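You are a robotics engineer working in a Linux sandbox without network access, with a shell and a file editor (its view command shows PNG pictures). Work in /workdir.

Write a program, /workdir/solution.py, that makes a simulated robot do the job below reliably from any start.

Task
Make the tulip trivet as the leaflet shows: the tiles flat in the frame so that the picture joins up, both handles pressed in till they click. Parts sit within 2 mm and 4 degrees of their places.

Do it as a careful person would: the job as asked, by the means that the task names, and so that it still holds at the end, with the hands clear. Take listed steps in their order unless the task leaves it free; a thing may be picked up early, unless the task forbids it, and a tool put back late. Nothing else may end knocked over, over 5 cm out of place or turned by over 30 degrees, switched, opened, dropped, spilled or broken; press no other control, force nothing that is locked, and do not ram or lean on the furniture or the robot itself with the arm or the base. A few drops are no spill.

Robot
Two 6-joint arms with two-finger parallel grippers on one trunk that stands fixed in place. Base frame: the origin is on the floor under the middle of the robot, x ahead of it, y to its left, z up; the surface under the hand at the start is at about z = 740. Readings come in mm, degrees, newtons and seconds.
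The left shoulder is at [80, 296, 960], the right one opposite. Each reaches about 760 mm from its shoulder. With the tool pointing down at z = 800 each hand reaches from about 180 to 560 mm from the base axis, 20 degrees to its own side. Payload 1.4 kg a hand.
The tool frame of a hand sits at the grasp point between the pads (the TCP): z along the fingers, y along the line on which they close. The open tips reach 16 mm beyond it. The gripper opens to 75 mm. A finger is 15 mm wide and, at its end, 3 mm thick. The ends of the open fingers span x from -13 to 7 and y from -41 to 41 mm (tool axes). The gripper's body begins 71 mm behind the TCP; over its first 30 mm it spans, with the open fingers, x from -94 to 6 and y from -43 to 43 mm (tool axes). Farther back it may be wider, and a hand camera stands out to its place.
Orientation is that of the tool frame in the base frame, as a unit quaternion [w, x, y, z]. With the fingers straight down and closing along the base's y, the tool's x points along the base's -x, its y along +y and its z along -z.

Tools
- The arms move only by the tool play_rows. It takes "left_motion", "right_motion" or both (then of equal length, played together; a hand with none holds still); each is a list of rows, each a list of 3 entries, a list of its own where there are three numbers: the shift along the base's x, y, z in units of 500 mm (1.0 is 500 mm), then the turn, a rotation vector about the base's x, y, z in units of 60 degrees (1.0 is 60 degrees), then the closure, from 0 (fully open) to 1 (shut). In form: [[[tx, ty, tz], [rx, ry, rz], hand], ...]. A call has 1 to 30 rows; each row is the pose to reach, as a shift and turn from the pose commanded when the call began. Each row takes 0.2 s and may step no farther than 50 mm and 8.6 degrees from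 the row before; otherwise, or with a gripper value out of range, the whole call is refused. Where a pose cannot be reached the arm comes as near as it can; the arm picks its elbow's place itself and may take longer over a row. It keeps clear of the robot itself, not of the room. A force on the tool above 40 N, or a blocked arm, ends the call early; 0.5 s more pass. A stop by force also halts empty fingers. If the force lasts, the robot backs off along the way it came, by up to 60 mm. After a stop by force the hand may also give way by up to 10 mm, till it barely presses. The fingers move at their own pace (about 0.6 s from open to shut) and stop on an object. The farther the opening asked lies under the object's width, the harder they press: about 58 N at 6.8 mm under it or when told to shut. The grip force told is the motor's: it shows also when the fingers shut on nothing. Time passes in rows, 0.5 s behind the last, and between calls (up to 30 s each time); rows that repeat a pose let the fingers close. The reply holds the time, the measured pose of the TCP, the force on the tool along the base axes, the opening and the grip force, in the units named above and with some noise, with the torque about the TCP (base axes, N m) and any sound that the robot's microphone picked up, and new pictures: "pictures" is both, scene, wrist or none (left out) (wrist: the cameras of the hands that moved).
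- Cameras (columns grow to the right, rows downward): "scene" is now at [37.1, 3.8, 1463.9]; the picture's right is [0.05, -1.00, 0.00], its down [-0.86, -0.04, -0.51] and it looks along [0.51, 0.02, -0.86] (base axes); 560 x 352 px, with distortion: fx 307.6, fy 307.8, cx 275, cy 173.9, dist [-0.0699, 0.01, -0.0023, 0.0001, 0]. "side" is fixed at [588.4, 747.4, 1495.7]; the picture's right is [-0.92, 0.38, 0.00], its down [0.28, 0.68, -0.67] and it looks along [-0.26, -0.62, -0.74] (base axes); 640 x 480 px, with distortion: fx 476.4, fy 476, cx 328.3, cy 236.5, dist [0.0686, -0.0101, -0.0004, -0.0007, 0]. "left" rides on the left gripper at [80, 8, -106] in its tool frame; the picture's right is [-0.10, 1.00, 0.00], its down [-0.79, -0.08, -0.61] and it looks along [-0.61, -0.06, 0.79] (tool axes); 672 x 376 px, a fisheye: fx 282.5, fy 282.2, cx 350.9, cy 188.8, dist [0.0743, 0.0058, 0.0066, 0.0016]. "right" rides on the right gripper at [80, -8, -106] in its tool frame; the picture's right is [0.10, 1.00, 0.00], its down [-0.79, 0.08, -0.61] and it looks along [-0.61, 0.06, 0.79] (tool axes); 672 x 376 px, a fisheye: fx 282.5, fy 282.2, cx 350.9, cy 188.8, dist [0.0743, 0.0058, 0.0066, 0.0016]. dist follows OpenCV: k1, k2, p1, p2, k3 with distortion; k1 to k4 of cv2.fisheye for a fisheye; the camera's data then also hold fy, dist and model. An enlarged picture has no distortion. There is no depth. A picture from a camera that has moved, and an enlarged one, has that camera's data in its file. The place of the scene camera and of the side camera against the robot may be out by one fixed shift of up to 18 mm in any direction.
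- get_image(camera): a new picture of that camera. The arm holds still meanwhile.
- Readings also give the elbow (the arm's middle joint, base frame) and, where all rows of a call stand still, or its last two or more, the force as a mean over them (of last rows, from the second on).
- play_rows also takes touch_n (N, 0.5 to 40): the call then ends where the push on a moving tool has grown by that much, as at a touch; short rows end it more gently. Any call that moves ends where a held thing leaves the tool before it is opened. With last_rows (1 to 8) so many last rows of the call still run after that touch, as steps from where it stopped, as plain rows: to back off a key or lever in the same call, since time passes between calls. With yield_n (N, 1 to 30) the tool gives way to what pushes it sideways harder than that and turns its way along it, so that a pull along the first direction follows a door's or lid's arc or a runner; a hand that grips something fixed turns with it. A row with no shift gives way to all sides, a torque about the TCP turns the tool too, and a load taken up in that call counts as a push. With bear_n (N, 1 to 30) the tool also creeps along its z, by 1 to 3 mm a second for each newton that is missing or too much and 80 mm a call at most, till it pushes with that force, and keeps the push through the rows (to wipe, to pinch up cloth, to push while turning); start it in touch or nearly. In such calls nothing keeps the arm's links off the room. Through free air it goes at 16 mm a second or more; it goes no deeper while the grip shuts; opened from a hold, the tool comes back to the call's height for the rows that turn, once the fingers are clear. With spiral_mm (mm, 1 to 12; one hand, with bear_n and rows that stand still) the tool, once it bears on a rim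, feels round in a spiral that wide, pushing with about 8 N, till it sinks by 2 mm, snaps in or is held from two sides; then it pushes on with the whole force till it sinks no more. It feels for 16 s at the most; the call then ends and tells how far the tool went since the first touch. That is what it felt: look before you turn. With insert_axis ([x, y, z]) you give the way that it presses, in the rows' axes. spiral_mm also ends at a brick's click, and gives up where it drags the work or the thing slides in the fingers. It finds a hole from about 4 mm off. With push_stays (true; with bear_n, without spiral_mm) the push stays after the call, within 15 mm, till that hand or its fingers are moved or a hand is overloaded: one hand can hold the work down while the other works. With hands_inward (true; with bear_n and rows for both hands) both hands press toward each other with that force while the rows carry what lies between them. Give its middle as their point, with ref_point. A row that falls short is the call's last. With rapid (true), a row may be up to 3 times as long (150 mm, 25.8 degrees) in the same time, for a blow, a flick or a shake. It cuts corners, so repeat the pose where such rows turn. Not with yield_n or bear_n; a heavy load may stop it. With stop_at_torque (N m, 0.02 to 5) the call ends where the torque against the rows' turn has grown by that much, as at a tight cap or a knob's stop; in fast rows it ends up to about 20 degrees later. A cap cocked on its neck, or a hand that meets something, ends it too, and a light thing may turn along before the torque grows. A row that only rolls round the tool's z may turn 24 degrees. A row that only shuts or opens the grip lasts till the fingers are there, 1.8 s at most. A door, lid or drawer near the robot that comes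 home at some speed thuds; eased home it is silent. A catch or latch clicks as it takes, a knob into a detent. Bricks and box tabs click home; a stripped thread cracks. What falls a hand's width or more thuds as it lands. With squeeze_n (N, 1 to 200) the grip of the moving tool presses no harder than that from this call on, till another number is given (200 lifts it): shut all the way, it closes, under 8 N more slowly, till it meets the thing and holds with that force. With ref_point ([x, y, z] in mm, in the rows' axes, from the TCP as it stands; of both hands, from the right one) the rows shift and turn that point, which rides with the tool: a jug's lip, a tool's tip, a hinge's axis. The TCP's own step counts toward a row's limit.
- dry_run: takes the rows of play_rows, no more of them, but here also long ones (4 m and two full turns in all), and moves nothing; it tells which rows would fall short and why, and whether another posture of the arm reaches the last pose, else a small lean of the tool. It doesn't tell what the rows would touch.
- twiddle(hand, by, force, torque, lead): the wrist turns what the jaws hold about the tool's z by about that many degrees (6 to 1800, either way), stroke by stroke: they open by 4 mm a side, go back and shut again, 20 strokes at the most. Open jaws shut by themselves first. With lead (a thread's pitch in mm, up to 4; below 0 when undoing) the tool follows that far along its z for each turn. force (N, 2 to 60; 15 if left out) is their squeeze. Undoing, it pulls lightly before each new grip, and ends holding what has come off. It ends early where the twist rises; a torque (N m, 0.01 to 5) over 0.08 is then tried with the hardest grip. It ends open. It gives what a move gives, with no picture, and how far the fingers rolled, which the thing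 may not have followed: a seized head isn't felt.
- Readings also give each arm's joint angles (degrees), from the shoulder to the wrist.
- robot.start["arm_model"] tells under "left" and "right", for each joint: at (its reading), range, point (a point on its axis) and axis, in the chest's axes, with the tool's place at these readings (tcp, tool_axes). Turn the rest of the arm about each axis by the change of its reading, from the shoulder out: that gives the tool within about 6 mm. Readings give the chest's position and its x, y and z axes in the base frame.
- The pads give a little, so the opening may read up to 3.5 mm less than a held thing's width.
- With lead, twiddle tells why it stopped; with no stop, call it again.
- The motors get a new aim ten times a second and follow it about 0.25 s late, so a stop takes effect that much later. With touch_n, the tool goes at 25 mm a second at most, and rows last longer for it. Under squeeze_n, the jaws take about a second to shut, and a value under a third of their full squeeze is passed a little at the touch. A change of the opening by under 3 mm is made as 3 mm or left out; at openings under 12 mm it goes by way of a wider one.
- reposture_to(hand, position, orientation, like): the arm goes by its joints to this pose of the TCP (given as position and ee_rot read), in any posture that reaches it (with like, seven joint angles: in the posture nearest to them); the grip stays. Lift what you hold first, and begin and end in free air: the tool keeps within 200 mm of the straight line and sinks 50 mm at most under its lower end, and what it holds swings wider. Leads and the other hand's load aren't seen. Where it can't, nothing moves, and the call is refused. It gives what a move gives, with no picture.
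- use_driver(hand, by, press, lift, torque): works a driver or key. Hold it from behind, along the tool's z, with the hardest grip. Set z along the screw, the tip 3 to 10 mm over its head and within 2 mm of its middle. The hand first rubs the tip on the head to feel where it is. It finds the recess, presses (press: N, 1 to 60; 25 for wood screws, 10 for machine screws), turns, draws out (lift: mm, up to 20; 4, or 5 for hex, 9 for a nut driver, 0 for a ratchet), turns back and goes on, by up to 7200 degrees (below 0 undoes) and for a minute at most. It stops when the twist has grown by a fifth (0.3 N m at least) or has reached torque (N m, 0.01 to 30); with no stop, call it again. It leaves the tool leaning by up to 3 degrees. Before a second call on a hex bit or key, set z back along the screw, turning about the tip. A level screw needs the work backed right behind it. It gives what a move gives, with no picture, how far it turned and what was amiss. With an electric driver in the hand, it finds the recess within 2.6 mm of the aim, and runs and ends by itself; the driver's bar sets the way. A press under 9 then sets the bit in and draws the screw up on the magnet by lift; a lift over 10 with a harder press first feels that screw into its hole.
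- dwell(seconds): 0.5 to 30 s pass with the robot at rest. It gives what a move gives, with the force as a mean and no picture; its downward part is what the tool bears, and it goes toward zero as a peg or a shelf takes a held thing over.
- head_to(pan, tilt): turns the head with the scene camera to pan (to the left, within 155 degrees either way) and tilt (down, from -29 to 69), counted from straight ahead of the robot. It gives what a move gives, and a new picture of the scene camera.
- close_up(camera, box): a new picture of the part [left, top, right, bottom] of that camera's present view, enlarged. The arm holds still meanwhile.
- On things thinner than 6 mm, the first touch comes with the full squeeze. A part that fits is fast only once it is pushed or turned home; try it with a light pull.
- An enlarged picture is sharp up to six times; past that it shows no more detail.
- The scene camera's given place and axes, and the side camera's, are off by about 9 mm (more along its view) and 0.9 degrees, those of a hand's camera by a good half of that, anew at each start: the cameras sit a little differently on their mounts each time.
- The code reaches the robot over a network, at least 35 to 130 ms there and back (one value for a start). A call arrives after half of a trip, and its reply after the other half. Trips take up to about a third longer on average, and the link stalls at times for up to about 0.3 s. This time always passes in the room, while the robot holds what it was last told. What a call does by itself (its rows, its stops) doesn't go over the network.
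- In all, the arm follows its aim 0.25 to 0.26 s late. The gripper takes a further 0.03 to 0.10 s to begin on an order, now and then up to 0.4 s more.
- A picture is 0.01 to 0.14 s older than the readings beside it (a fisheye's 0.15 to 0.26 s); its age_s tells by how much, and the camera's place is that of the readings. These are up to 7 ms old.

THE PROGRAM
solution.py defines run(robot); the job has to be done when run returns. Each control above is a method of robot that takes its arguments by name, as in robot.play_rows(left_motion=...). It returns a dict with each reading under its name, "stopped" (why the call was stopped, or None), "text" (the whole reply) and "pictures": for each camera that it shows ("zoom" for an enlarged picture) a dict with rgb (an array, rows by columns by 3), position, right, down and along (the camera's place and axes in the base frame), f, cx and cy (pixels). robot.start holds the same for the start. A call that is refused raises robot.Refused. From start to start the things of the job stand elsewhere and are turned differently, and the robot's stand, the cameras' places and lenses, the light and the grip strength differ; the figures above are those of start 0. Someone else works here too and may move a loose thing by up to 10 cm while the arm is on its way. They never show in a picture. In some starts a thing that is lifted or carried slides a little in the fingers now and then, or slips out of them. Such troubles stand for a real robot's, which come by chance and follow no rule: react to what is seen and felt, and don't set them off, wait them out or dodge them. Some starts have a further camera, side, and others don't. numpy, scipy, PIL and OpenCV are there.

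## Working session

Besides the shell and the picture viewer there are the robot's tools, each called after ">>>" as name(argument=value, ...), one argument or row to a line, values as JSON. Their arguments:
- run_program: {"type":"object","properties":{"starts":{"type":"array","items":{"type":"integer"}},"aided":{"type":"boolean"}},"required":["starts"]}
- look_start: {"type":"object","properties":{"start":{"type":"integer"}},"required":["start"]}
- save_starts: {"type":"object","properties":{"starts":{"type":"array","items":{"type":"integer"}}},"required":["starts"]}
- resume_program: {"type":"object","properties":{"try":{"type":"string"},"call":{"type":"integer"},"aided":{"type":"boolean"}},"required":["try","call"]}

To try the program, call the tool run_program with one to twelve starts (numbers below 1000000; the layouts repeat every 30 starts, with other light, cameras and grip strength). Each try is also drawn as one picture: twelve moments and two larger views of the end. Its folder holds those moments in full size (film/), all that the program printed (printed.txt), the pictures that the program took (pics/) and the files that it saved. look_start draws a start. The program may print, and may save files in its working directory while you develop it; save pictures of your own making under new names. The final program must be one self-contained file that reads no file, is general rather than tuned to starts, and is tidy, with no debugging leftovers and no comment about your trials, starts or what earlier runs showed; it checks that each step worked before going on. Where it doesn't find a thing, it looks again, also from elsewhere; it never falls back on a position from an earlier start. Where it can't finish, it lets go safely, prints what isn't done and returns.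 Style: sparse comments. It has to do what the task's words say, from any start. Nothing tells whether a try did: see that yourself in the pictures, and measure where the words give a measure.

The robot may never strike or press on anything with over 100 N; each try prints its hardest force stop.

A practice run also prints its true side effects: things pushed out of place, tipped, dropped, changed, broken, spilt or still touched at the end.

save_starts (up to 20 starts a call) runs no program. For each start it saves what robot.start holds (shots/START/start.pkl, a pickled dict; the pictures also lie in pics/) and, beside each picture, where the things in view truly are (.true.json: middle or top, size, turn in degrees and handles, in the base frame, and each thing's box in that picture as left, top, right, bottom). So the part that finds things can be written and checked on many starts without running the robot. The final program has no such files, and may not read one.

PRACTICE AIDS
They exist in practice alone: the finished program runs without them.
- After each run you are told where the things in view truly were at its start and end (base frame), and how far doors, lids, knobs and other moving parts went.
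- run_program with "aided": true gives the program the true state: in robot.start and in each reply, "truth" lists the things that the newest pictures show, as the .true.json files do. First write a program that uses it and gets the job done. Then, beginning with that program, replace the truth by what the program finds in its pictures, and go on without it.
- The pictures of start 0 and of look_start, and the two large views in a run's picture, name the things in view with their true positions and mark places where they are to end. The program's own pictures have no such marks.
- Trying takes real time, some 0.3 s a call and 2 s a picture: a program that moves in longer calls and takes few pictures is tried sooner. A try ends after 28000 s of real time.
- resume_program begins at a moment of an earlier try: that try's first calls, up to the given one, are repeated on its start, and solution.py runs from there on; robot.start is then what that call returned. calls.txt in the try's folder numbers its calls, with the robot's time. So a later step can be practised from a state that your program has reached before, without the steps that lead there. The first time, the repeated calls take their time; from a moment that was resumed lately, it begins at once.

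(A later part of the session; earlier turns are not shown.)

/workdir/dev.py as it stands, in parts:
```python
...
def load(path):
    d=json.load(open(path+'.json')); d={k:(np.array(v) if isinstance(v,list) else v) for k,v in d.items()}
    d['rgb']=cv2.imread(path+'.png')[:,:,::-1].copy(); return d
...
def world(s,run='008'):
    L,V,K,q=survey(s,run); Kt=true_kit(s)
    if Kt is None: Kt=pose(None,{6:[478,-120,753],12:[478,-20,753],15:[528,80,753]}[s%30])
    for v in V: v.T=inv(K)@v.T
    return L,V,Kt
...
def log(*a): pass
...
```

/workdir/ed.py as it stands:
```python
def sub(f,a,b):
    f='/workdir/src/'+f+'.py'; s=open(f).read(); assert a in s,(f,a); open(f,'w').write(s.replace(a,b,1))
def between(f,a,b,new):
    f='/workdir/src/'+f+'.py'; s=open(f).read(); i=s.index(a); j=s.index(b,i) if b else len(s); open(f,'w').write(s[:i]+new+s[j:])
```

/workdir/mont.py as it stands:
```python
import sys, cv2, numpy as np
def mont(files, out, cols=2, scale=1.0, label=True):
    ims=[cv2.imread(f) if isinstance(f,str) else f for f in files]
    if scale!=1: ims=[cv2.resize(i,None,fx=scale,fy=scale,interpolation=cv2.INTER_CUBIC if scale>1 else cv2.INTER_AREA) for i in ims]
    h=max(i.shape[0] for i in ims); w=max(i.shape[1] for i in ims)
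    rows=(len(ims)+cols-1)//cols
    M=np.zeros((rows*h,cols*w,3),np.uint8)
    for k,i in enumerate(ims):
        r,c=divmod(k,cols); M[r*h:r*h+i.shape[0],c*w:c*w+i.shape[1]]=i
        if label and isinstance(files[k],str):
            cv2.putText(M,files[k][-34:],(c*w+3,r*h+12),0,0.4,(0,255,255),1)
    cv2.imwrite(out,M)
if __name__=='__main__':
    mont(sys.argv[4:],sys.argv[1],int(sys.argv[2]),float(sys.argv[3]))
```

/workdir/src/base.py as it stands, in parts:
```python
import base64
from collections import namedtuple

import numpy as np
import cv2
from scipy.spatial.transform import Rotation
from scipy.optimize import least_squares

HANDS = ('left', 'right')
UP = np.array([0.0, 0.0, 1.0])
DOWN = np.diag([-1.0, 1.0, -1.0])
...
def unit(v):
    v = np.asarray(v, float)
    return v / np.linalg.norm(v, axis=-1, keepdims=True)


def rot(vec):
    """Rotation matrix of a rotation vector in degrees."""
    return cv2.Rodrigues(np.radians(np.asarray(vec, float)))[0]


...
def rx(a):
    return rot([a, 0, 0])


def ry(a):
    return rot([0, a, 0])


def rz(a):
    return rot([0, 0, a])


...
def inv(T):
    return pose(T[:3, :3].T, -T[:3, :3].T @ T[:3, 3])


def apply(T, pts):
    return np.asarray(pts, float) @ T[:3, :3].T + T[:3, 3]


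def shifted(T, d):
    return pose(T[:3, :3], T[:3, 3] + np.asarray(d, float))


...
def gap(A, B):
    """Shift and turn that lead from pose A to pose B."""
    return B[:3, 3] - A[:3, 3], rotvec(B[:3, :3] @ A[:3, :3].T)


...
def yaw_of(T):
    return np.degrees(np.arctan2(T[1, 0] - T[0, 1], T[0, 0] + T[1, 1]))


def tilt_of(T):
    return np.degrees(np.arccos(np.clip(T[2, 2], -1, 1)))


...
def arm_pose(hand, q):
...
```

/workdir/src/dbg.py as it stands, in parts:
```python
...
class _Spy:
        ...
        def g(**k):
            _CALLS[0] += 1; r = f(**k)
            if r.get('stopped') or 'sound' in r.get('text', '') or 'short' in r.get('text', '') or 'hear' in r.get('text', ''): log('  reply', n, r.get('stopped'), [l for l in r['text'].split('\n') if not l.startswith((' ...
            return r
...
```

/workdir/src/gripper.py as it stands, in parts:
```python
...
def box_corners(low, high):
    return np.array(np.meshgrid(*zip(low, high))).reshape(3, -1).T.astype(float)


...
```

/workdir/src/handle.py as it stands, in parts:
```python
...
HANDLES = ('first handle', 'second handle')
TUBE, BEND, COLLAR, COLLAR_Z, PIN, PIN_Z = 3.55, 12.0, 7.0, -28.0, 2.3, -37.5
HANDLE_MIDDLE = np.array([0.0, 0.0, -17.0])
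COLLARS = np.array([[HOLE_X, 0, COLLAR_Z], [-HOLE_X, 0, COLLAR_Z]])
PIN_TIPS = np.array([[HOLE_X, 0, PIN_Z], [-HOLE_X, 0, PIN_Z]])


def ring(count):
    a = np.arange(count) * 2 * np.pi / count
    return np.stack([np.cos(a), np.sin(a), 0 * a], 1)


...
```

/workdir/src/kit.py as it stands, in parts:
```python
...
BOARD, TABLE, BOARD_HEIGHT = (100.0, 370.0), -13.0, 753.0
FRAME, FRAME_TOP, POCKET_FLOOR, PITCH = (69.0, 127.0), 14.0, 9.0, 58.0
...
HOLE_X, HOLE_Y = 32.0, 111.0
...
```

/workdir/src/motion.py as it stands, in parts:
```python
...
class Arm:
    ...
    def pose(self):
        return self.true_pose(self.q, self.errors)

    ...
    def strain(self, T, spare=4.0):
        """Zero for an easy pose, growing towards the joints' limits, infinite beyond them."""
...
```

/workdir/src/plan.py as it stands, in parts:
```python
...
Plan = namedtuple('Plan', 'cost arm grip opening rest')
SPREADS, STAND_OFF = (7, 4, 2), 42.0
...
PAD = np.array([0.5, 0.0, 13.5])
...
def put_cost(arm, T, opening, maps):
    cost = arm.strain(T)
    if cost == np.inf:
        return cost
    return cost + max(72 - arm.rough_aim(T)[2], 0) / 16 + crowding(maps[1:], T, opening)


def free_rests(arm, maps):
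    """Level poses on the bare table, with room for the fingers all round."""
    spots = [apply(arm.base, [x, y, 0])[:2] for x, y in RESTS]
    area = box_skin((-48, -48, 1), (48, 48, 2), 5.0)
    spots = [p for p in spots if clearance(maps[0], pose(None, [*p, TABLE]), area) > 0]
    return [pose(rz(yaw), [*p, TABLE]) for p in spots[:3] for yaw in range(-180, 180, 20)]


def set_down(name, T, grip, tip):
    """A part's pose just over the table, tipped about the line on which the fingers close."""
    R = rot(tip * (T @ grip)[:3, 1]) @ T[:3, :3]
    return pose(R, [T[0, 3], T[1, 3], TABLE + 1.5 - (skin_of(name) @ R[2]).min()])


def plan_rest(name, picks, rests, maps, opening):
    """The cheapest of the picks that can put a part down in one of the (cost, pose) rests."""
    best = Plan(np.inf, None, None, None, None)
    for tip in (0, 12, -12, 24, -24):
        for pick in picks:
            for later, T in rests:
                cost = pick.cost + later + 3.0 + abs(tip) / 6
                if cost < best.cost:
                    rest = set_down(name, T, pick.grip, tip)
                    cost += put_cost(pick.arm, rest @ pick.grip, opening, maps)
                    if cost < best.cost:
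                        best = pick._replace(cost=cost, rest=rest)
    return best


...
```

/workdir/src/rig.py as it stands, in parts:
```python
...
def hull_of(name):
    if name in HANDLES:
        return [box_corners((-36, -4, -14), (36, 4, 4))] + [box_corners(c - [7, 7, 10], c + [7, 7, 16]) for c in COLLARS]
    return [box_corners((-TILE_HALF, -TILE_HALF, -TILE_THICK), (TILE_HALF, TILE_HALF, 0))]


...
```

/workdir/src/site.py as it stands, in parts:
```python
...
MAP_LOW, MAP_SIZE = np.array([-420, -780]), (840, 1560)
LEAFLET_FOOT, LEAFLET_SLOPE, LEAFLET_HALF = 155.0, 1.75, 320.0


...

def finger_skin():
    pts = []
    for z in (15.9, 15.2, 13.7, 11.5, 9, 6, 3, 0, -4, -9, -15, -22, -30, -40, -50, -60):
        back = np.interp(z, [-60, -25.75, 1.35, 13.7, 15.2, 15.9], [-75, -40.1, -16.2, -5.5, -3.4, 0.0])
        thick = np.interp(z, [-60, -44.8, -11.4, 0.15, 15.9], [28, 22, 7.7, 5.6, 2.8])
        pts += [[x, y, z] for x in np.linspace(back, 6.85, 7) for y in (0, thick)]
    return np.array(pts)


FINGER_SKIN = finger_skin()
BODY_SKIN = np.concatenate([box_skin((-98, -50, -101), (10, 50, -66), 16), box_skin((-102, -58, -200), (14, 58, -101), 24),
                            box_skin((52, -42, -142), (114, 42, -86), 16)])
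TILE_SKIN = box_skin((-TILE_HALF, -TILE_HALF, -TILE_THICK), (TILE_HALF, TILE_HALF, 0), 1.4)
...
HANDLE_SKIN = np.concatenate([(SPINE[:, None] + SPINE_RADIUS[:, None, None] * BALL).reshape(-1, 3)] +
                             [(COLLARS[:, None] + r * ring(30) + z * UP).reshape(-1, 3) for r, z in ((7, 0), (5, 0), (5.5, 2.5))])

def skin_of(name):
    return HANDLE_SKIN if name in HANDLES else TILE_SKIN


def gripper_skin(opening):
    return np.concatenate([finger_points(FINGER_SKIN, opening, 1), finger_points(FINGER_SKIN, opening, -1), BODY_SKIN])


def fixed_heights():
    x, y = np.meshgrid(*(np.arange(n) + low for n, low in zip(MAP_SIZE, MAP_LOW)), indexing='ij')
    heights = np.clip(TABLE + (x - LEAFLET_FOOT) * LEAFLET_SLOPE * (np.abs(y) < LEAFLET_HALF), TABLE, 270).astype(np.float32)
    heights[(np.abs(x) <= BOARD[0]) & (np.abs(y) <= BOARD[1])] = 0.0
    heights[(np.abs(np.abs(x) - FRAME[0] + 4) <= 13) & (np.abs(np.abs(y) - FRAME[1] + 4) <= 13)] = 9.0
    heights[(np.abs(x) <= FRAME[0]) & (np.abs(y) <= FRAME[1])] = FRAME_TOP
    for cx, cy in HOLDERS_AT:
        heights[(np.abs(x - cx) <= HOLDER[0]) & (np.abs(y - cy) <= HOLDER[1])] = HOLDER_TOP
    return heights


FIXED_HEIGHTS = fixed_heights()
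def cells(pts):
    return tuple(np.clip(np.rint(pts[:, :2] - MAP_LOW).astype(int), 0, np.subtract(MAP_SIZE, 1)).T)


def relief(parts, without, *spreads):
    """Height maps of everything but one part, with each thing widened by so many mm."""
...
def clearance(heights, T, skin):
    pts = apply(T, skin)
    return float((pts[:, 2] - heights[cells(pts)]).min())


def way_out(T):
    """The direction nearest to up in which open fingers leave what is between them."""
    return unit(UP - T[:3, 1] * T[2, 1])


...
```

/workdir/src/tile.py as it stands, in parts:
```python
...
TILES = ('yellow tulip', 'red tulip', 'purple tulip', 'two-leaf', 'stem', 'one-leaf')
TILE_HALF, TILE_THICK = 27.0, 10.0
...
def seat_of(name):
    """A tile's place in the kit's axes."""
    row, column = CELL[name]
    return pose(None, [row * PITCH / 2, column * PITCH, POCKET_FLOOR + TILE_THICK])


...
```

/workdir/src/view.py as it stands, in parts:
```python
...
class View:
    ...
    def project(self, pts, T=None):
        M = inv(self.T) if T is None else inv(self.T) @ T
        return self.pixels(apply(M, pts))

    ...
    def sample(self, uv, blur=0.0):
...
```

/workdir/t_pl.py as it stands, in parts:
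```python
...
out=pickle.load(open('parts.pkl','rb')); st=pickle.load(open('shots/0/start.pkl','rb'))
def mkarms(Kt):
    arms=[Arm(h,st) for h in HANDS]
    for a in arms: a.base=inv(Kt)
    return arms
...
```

View /workdir/v/a.png

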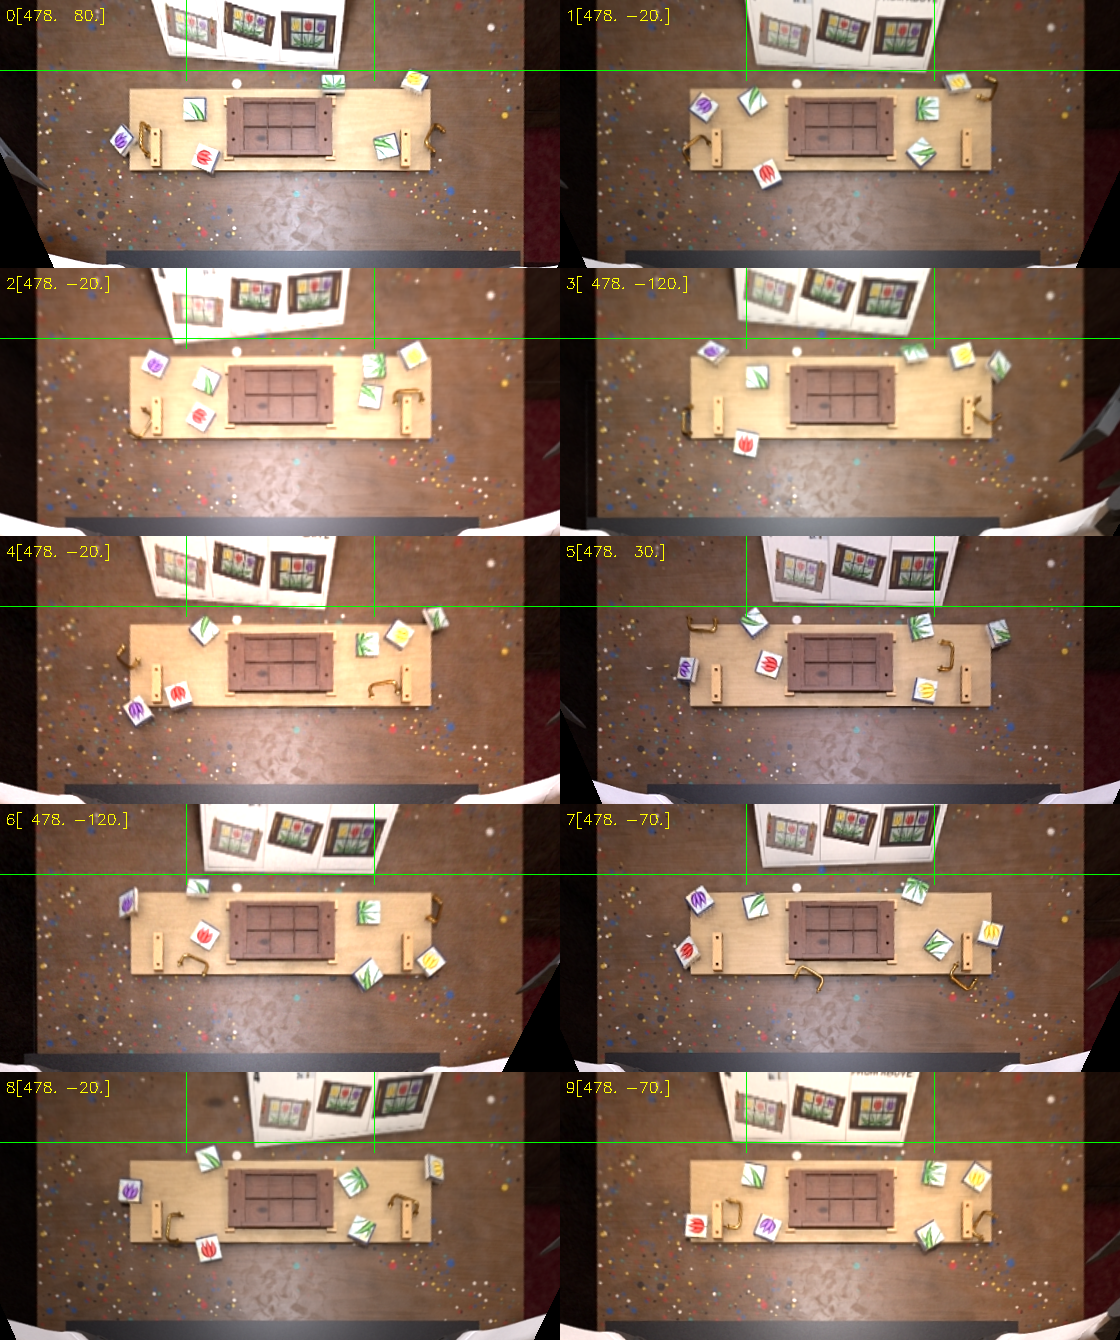

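```bash
cd /workdir && python3 - <<'E'
from ed import *
open('src/kit.py','a').write('''

LEAFLET, SHEET_HALF, SHEET_UP = 'leaflet', 210.0, unit([1.0, 0.0, 1.9])


def find_leaflet(view):
    """The pose of the middle of the leaflet's foot: a pale sheet that leans back behind the board."""
    foot, side = np.linspace(-200, 200, 21)[:, None] * [0, 1, 0], np.arange(15, 120, 15)[:, None] * SHEET_UP
    inside, outside = (np.concatenate([foot + (SHEET_UP * d if d > 0 else [d, 0, 0]), side + [0, SHEET_HALF - d, 0],
                                       side - [0, SHEET_HALF - d, 0]]) for d in (5, -7))
    places = np.stack(np.meshgrid(np.arange(110, 260, 4), np.arange(-220, 221, 5), [TABLE]), -1).reshape(-1, 1, 3)
    best = (-np.inf, None)
    for yaw in range(-16, 17, 2):
        a, b = (np.log(view.sample(view.project(places + pts @ rz(-yaw)), 1.0).min(-1) + 10).mean(1) for pts in (inside, outside))
        best = max(best, ((a - b).max(), pose(rz(yaw), places[np.argmax(a - b), 0])), key=lambda fit: fit[0])
    return best[1]
''')
sub('site','LEAFLET_FOOT, LEAFLET_SLOPE, LEAFLET_HALF = 155.0, 1.75, 320.0\n','')
sub('site','''def skin_of(name):
    return HANDLE_SKIN if name in HANDLES else TILE_SKIN
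''','''LEAFLET_SKIN = np.array([[x, y, np.clip(x * SHEET_UP[2] / SHEET_UP[0] + 10, 10, 270)] for x in range(-4, 200, 3) for y in range(-216, 217, 3)])


def skin_of(name):
    return HANDLE_SKIN if name in HANDLES else TILE_SKIN if name in TILES else LEAFLET_SKIN
''')
sub('site','''np.clip(TABLE + (x - LEAFLET_FOOT) * LEAFLET_SLOPE * (np.abs(y) < LEAFLET_HALF), TABLE, 270).astype(np.float32)''','np.full(MAP_SIZE, TABLE, np.float32)')
s=open('src/site.py').read().replace(")])\n\n\nLEAFLET_SKIN",")])\nLEAFLET_SKIN"); open('src/site.py','w').write(s)
sub('rig','''    return [box_corners((-TILE_HALF, -TILE_HALF, -TILE_THICK), (TILE_HALF, TILE_HALF, 0))]''','''    return [box_corners((-TILE_HALF, -TILE_HALF, -TILE_THICK), (TILE_HALF, TILE_HALF, 0))] if name in TILES else []''')
E
python3 - <<'E'
exec(open('/workdir/dev.py').read())
for s in (0,2,3,4,8,9):
    L,V,Kt=world(s); t=time.time(); T=find_leaflet(V[0]); print(s,T[:3,3],round(yaw_of(T)),apply(Kt@T,[96,0,0]),round(time.time()-t,2))
D=[d for r in glob.glob('runs/01[56]_*/out.pkl') for d in pickle.load(open(r,'rb'))]
def jac(h,q):
    T=arm_pose(h,q); return np.stack([np.concatenate(gap(T,arm_pose(h,q+d)))/0.1 for d in 0.1*np.eye(6)],1)
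X=[];Y=[]
for d in D:
    if 'M' not in d: continue
    J=jac(d['h'],d['q']); tau=J[:3].T@d['F']/1000/np.radians(1)+J[3:].T@np.array(d['M']); X.append(d['c']-d['q']); Y.append(tau)
X=np.array(X);Y=np.array(Y)
for i in range(6):
    p=np.polyfit(X[:,i],Y[:,i],1); print(i,len(X),p,'Nm/rad',round(p[0]*57.3,1),np.corrcoef(X[:,i],Y[:,i])[0,1].round(2),X[:,i].std().round(2),'ratio',np.median(Y[:,i]/X[:,i])*57.3)
E
```

```text
0 [174.  65. -13.] -4 [747.77 138.3  740.  ] 0.53
2 [166.  55. -13.] 6 [739.47  45.03 740.  ] 0.55
3 [178.  45. -13.] -6 [751.47 -85.03 740.  ] 0.49
4 [162. 100. -13.] -4 [735.77  73.3  740.  ] 0.51
8 [ 166. -145.  -13.] 6 [ 739.47 -154.97  740.  ] 0.44
9 [150.  55. -13.] -2 [723.94 -18.35 740.  ] 0.43
0 88 [-1.15 -0.01] Nm/rad -65.9 -0.35 0.1 ratio -63.59400436393422
1 88 [-0.34  0.19] Nm/rad -19.4 -0.11 0.22 ratio -12.147053160281372
2 88 [-0.96  0.28] Nm/rad -55.2 -0.42 0.43 ratio -19.7763973991845
3 88 [0.8  0.69] Nm/rad 46.1 0.43 0.39 ratio -17.95092888279424
4 88 [-0.31 -0.12] Nm/rad -17.9 -0.25 0.08 ratio 1.902941457299624
5 88 [-0.   -0.02] Nm/rad -0.0 -0.0 0.18 ratio -2.5796599877033572
```

```bash
cd /workdir && python3 - <<'E'
from ed import *
sub('handle','''def ring(count):''','''HANDLE_SEATS = [pose(None, [0, y, FRAME_TOP - COLLAR_Z]) for y in (HOLE_Y, -HOLE_Y)]
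FLIP = pose(rz(180))


def ring(count):''')
s=open('src/handle.py').read().replace("PIN_Z]])\n\n\nHANDLE_SEATS","PIN_Z]])\nHANDLE_SEATS"); open('src/handle.py','w').write(s)
between('site','def finger_skin','FINGER_SKIN =','''def finger_section(z):
    """How far a finger reaches back, and how thick it is."""
    return (np.interp(z, [-60, -25.75, 1.35, 13.7, 15.2, 15.9], [-75, -40.1, -16.2, -5.5, -3.4, 0.0]),
            np.interp(z, [-60, -44.8, -11.4, 0.15, 15.9], [28, 22, 7.7, 5.6, 2.8]))


def finger_skin():
    levels = np.array([15.9, 15.2, 13.7, 11.5, 9, 6, 3, 0, -4, -9, -15, -22, -30, -40, -50, -60])
    return np.array([[x, y, z] for z, back, thick in zip(levels, *finger_section(levels))
                     for x in np.linspace(back, 6.85, 7) for y in (0, thick)])


''')
open('src/site.py','a').write('''

def grippers_apart(A, B):
    """The least distance between two grippers, each given as (pose, opening)."""
    a, b = (apply(T, gripper_skin(opening)) for T, opening in (A, B))
    return cKDTree(a).query(b, distance_upper_bound=20.0)[0].min()
''')
sub('base','from scipy.optimize import least_squares\n','from scipy.spatial import cKDTree\n')
open('src/plan.py','a').write('''

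# ---------------------------------------------------------------- choosing grips on handles
# A handle that lies is taken from above; the other hand then takes it over by its bar, in line with the pins.

TUBE_OPENING, TUBE_LET_GO, TUBE_BITE = 24.0, 15.0, 5.5
TUBE_PLACES = [(cost, np.array(point) * [s, 1, 1], np.array(along) * [s, 1, 1]) for s in (1, -1) for cost, point, along in (
    (0.0, (4, 0, 0), (1, 0, 0)), (0.2, (15, 0, 0), (1, 0, 0)), (1.5, (28.5, 0, -3.5), (0.7, 0, -0.7)), (1.5, (32, 0, -16), (0, 0, 1)))]
MEETINGS = [(x, y) for x in (300.0, 345.0) for y in (0.0, 70.0, -70.0)]


@functools.cache
def pinch(lean, bite):
    """The tool on a tube that runs along x, with the fingertips so far past the tube's middle."""
    R = ry(-lean) @ DOWN
    pad = FINGER_SKIN[FINGER_SKIN[:, 1] == 0] @ R.T
    z = -bite - pad[:, 2].min()
    chord = pad[np.abs(pad[:, 2] + z) < 1.6, 0]
    return pose(R, [-(chord.min() + chord.max()) / 2, 0, z])


BAR_GRIPS = [((slide / 9) ** 2 + (lean / 30) ** 2, pose(None, [slide, 0, 0]) @ pinch(lean, 7.0))
             for slide in (0, 6, -6, 10, -10, 14, -14) for lean in (0, 15, 30)]


def handle_picks(name, T, arms, maps, own, places=TUBE_PLACES, leans=(0, 20, -20, 35, 45)):
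    """Plans for taking a handle by its tube from above, cheapest first."""
    picks = []
    for extra, point, along in places:
        p, d = apply(T, point), T[:3, :3] @ along
        raised = shifted(T, np.clip(FIXED_HEIGHTS[cells(p[None])][0] + TUBE - p[2], 0, 3.0) * UP)
        for flip, lean in itertools.product((0, 180), leans) if abs(d[2]) < 0.7 else ():
            tool = pose(rz(np.degrees(np.arctan2(d[1], d[0])) + flip), apply(raised, point)) @ pinch(lean, TUBE_BITE)
            costs = [(arm.strain(tool) + arm.strain(shifted(tool, STAND_OFF * way_out(tool)), 1.0) / 4, arm) for arm in arms]
            if min(cost for cost, _ in costs) == np.inf or clearance(maps[0], tool, BODY_SKIN) < 3.0:
                continue
            for tight, heights, opening in ((0.0, maps[0], TUBE_OPENING), (0.8, maps[1], TUBE_OPENING), (1.6, maps[1], 18.0), (3.5, maps[2], 16.0)):
                lack = max(-clearance(m, shifted(tool, k * way_out(tool)), gripper_skin(opening)) for m in (heights, own) for k in (0, 8))
                if lack < TUBE_BITE - 2.4:
                    grip = inv(raised) @ shifted(tool, max(lack - 0.8, 0) * UP)
                    picks += [Plan(cost + extra + tight + (abs(lean - 5) / 25) ** 3 + abs(d[2]), arm, grip, opening, None)
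                              for cost, arm in costs if cost < np.inf]
                    break
    return sorted(picks, key=lambda p: p.cost)


def best_seat(arm, grip, seats, maps):
    """(cost, seat) for pressing a handle in with this grip."""
    if grip[2, 2] > -0.72 or abs(grip[2, 1]) > 0.45 or abs((grip @ [*PAD, 1])[0]) > 19:
        return np.inf, None
    return min(((put_cost(arm, seat @ turn @ grip, TUBE_OPENING, maps) + 4 * abs(grip[2, 1]), seat @ turn)
                for seat in seats for turn in (np.eye(4), FLIP)), key=lambda s: s[0])


def plan_meeting(giver, grip, taker, takes, maps):
    """(cost, the handle's pose, the taker's grip) for a hand-over low above the table."""
    best = (np.inf, None, None)
    for turn in (np.eye(4), FLIP):
        for cost, take in takes:
            take = turn @ take
            if cost > best[0] or grip[:3, 2] @ take[:3, 2] > 0.45 or grippers_apart((grip, TUBE_LET_GO), (take, TUBE_OPENING)) < 6.0:
                continue
            across = unit(grip[:3, 2] - take[:3, 2]) * (1 if giver.hand == 'right' else -1)
            up = -unit(grip[:3, 2] + take[:3, 2])
            for place, yaw, lean in itertools.product(MEETINGS, range(-40, 41, 20), (0, 20)):
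                H = pose(rz(yaw) @ ry(-lean) @ [np.cross(across, up), across, up], [*apply(giver.base, [*place, 0])[:2], TABLE + 58])
                total = cost + (abs(yaw) + lean + abs(place[1]) / 3) / 100 + giver.strain(H @ grip, 8.0)
                total += taker.strain(H @ take, 8.0) if total < best[0] else 0
                if total < best[0] and min(clearance(maps[0], H @ T, gripper_skin(TUBE_OPENING)) for T in (grip, take)) > 15:
                    best = (total, H, take) if clearance(maps[0], H, HANDLE_SKIN) > 8 else best
            break
    return best


def bar_takes(arm, seats, maps):
    takes = [(cost + best_seat(arm, grip, seats, maps)[0], grip) for cost, grip in BAR_GRIPS]
    return sorted((take for take in takes if take[0] < np.inf), key=lambda take: take[0])


def lying(T):
    """How a handle lies once it is let go on the table."""
    pins = -T[:3, 2] + 0.01 * T[:3, 1]
    R = rz(np.degrees(np.arctan2(pins[1], pins[0])) - 90) @ rx(97)
    middle = apply(T, HANDLE_MIDDLE) - R @ HANDLE_MIDDLE
    return pose(R, [middle[0], middle[1], TABLE + TUBE])


def plan_handle(name, parts, arms, seats, aside=False):
    """How to take a handle to one of the seats, or to a rest on the table first."""
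    T, maps = parts[name], relief(parts, name, *SPREADS)
    takes, known = {arm: bar_takes(arm, seats, maps) for arm in arms}, {}

    def onward(pick):
        key = (pick.arm, *np.round(pick.grip[:3] / [0.3, 0.3, 0.3, 6]).ravel())
        if key not in known:
            taker = arms[1 - arms.index(pick.arm)]
            known[key] = min(best_seat(pick.arm, pick.grip, seats, maps)[0] + abs(apply(pick.grip, PAD)[0]) / 8,
                             2.0 + plan_meeting(pick.arm, pick.grip, taker, takes[taker], maps)[0])
        return pick.cost + known[key]

    picks = handle_picks(name, T, arms, maps, relief({name: T}, None, 2)[0])
    best = Plan(np.inf, None, None, None, None)
    for pick in picks:
        if pick.cost < best.cost and not aside:
            best = min(best, pick._replace(cost=onward(pick)), key=lambda p: p.cost)
    if picks and best.cost > picks[0].cost + 6.0:
        rests = [R @ pose(T[:3, :3], -T[:3, :3] @ HANDLE_MIDDLE) for R in free_rests(arms[0], maps)]
        rests = [(min([12.0] + [onward(p) for p in handle_picks(name, lying(R), arms, maps, maps[2], TUBE_PLACES[1::4], (0,))]), R) for R in rests]
        best = min(best, plan_rest(name, picks[:15], rests, maps, TUBE_OPENING), key=lambda p: p.cost)
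    return best if best.cost < np.inf else None
''')
sub('base','import base64\n','import base64\nimport functools\nimport itertools\n')
between('plan','def set_down','def plan_rest','''def set_down(name, T, grip, tip):
    """A part's pose just over the table, tipped about the line on which the fingers close."""
    R = rot(tip * (T @ grip)[:3, 1]) @ T[:3, :3]
    lowest = min((skin_of(name) @ R[2]).min(), (apply(grip, FINGER_SKIN) @ R[2]).min())
    return pose(R, [T[0, 3], T[1, 3], TABLE + 1.5 - lowest])


''')
E
cat > t_ph.py <<'E'
exec(open('dev.py').read())
P=pickle.load(open('parts.pkl','rb'))
print(type(P), list(P)[:3] if isinstance(P,dict) else len(P))
E
python3 t_ph.py; cat t_pl.py
```

```text
<class 'dict'> [0, 1, 2]
exec(open('dev.py').read())
import os
if not os.path.exists('parts.pkl'):
    out={}
    for s in range(10):
        L,V,Kt=world(s); P=find_tiles(V[:3],TILES); P.update(zip(HANDLES,[T for _,T in find_handles(V[:3],list(P.values()),2)])); out[s]=(P,Kt)
    pickle.dump(out,open('parts.pkl','wb'))
out=pickle.load(open('parts.pkl','rb')); st=pickle.load(open('shots/0/start.pkl','rb'))
def mkarms(Kt):
    arms=[Arm(h,st) for h in HANDS]
    for a in arms: a.base=inv(Kt)
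    return arms
def descr(p):
    if p is None: return 'NONE'
    R=p.grip[:3,:3]; return '%s%.1f/%d%s%s'%(p.arm.hand[0],p.cost,round(np.degrees(np.arccos(-R[2,2]))),'' if p.opening>62 else 'n','' if p.rest is None else '>(%d)'%tilt_of(p.rest))
if __name__=='__main__':
  for s,(P,Kt) in out.items():
    arms=mkarms(Kt); P=dict(P); t0=time.time(); txt=[]
    for n in [TILES[k] for k in (1,0,2,4,3,5)]:
        if n not in P: continue
        t=n[:3]
        for _ in range(3):
            p=plan_tile(n,P,arms); t+=' '+descr(p)
            if p is None or p.rest is None: break
            P[n]=pose(rz(yaw_of(p.rest)),[*p.rest[:2,3],TABLE+10])
        P[n]=seat_of(n); txt.append(t)
    print(s,'%.0fs'%(time.time()-t0),' | '.join(txt))
```

```bash
cd /workdir && cat > t_ph.py <<'E'
exec(open('t_pl.py').read().split("if __name__")[0])
for s,(P,Kt) in out.items():
    arms=mkarms(Kt); P=dict(P); t0=time.time(); txt=[]
    P.update({n:seat_of(n) for n in TILES}); seats=list(HANDLE_SEATS)
    for n in HANDLES:
        t='%s t%d:'%(P[n][:2,3].round(),tilt_of(P[n]))
        for _ in range(3):
            p=plan_handle(n,P,arms,seats)
            if p is None: t+=' NONE'; break
            t+=' %s%.1f o%d at%s'%(p.arm.hand[0],p.cost,p.opening,apply(p.grip,PAD).round()[[0,2]])
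            if p.rest is None: break
            t+=' rest'; P[n]=lying(p.rest)
        if p is not None and p.rest is None:
            maps=relief(P,n,*SPREADS); c,seat=best_seat(p.arm,p.grip,seats,maps); o=arms[1-arms.index(p.arm)]
            if seat is None or c==np.inf:
                c,H,take=plan_meeting(p.arm,p.grip,o,bar_takes(o,seats,maps),maps); seat=best_seat(o,take,seats,maps)[1]
                t+=' take %.1f x%.0f'%(c,apply(take,[0,0,9])[0])
            P[n]=seat; seats=[S for S in seats if abs(S[1,3]-seat[1,3])>1]
        txt.append(t)
    print(s,'%.0fs'%(time.time()-t0),' | '.join(txt))
E
python3 t_ph.py
```

```text
0 1s [-31. 322.] t0: l0.7 o24 at[-3. -1.] | [ -11. -365.] t75: r4.8 o24 at[28. -3.] take 1.1 x-0
1 1s [-35. 360.] t95: l4.4 o24 at[-28.  -3.] take 0.6 x-1 | [  88. -374.] t90: r4.4 o24 at[-32. -18.] take 0.7 x1
2 1s [  13. -309.] t99: r5.7 o24 at[-30.  -4.] take 2.1 x11 | [-76. 326.] t96: l4.7 o24 at[-28.  -3.] take 1.0 x5
3 1s [-72. 383.] t47: l6.0 o24 at[-28. -17.] take 1.8 x6 | [ -51. -339.] t92: r7.5 o24 at[6. 0.] rest l3.7 o24 at[27. -2.] take 0.1 x-1
4 2s [ -46. -248.] t96: r4.1 o24 at[ 32. -17.] take 0.5 x1 | [  4. 385.] t95: l4.2 o24 at[29. -4.] take 0.2 x-1
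5 2s [  19. -274.] t95: r4.1 o24 at[ 32. -18.] take 0.5 x1 | [ 83. 339.] t89: l4.4 o24 at[29. -4.] take 0.7 x-7
6 2s [-64. 207.] t93: l3.9 o24 at[-32. -18.] take 0.4 x-1 | [  50. -389.] t103: r5.7 o24 at[-32. -17.] take 1.8 x0
7 2s [-123. -290.] t99: r5.5 o24 at[-29.  -4.] take 0.6 x1 | [-97.  70.] t85: l3.8 o24 at[ 32. -18.] take 0.2 x-1
8 1s [   5. -307.] t93: r4.9 o24 at[ 32. -18.] take 0.5 x1 | [-66. 276.] t94: l4.1 o24 at[-32. -18.] take 0.5 x-1
9 2s [ -54. -331.] t91: r4.9 o24 at[-27.  -2.] take 1.3 x1 | [-32. 249.] t120: l9.5 o24 at[ 29. -16.] rest l4.1 o24 at[29. -4.] take 0.2 x-1
```

```bash
cd /workdir && python3 - <<'E'
exec(open('t_pl.py').read().split("if __name__")[0])
T=pose(rx(97),[-200,0,TABLE+TUBE]); own=relief({HANDLES[0]:T},None,2)[0]
for s in (12,15,18,21,24):
  for flip in (0,180):
    for lean in (0,20):
        a=max(s-20,0)/12; pt=np.array([min(s,20)+12*np.sin(a),0,12*(np.cos(a)-1)]); d=T[:3,:3]@[np.cos(a),0,-np.sin(a)]
        tool=pose(rz(np.degrees(np.arctan2(d[1],d[0]))+flip),apply(T,pt))@pinch(lean,5.5); g=inv(T)@tool
        row=[]
        for turn in (np.eye(4),FLIP):
            if (turn@pinch(0,7))[:3,0]@g[:3,0]>0:
              for l2 in (0,15,30): row.append([round(min(20,grippers_apart((g,15),(turn@pose(None,[sl*turn[0,0],0,0])@pinch(l2,7),24)))) for sl in (0,-6,-10,-14)])
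        print(s,flip,lean,'lack',[round(-clearance(own,tool,gripper_skin(o)),1) for o in (24,18)],row)
E
```

```text
12 0 0 lack [1.9, 1.9] [[1, 1, 1, 2], [1, 2, 2, 5], [0, 1, 5, 8]]
12 0 20 lack [1.9, 1.9] [[0, 1, 1, 1], [1, 1, 1, 3], [0, 2, 3, 5]]
12 180 0 lack [1.9, 1.9] [[1, 1, 2, 2], [1, 1, 1, 1], [1, 1, 1, 1]]
12 180 20 lack [1.9, 1.9] [[1, 1, 2, 5], [0, 0, 1, 3], [1, 1, 1, 1]]
15 0 0 lack [1.9, 1.9] [[1, 1, 2, 2], [1, 1, 4, 7], [1, 4, 8, 11]]
15 0 20 lack [1.9, 1.9] [[1, 1, 1, 1], [1, 2, 3, 4], [1, 2, 4, 7]]
15 180 0 lack [1.9, 1.9] [[1, 1, 1, 2], [1, 1, 1, 2], [1, 1, 1, 2]]
15 180 20 lack [1.9, 1.9] [[1, 2, 4, 8], [1, 2, 2, 6], [1, 1, 1, 4]]
18 0 0 lack [1.9, 1.9] [[1, 1, 1, 4], [2, 3, 7, 10], [1, 7, 10, 14]]
18 0 20 lack [1.9, 1.9] [[1, 2, 1, 1], [1, 3, 3, 6], [2, 4, 6, 10]]
18 180 0 lack [1.9, 7.5] [[1, 1, 2, 3], [1, 1, 1, 3], [1, 1, 2, 3]]
18 180 20 lack [1.9, 1.9] [[1, 3, 7, 11], [0, 2, 5, 8], [1, 2, 3, 6]]
21 0 0 lack [3.2, 3.4] [[1, 1, 4, 7], [2, 6, 10, 14], [5, 10, 14, 18]]
21 0 20 lack [1.9, 1.9] [[1, 1, 1, 4], [2, 3, 6, 9], [3, 6, 10, 14]]
21 180 0 lack [9.8, 9.4] [[1, 1, 3, 5], [0, 2, 3, 4], [1, 2, 2, 3]]
21 180 20 lack [1.9, 3.3] [[2, 6, 9, 13], [1, 5, 9, 12], [1, 3, 5, 9]]
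24 0 0 lack [2.9, 3.3] [[1, 5, 8, 12], [7, 12, 16, 19], [9, 15, 18, 20]]
24 0 20 lack [1.9, 1.9] [[1, 3, 4, 7], [4, 8, 11, 15], [6, 11, 14, 18]]
24 180 0 lack [9.8, 10.1] [[1, 2, 4, 5], [2, 3, 4, 7], [1, 3, 2, 3]]
24 180 20 lack [1.9, 1.9] [[2, 7, 10, 14], [4, 9, 13, 16], [1, 7, 9, 12]]
```

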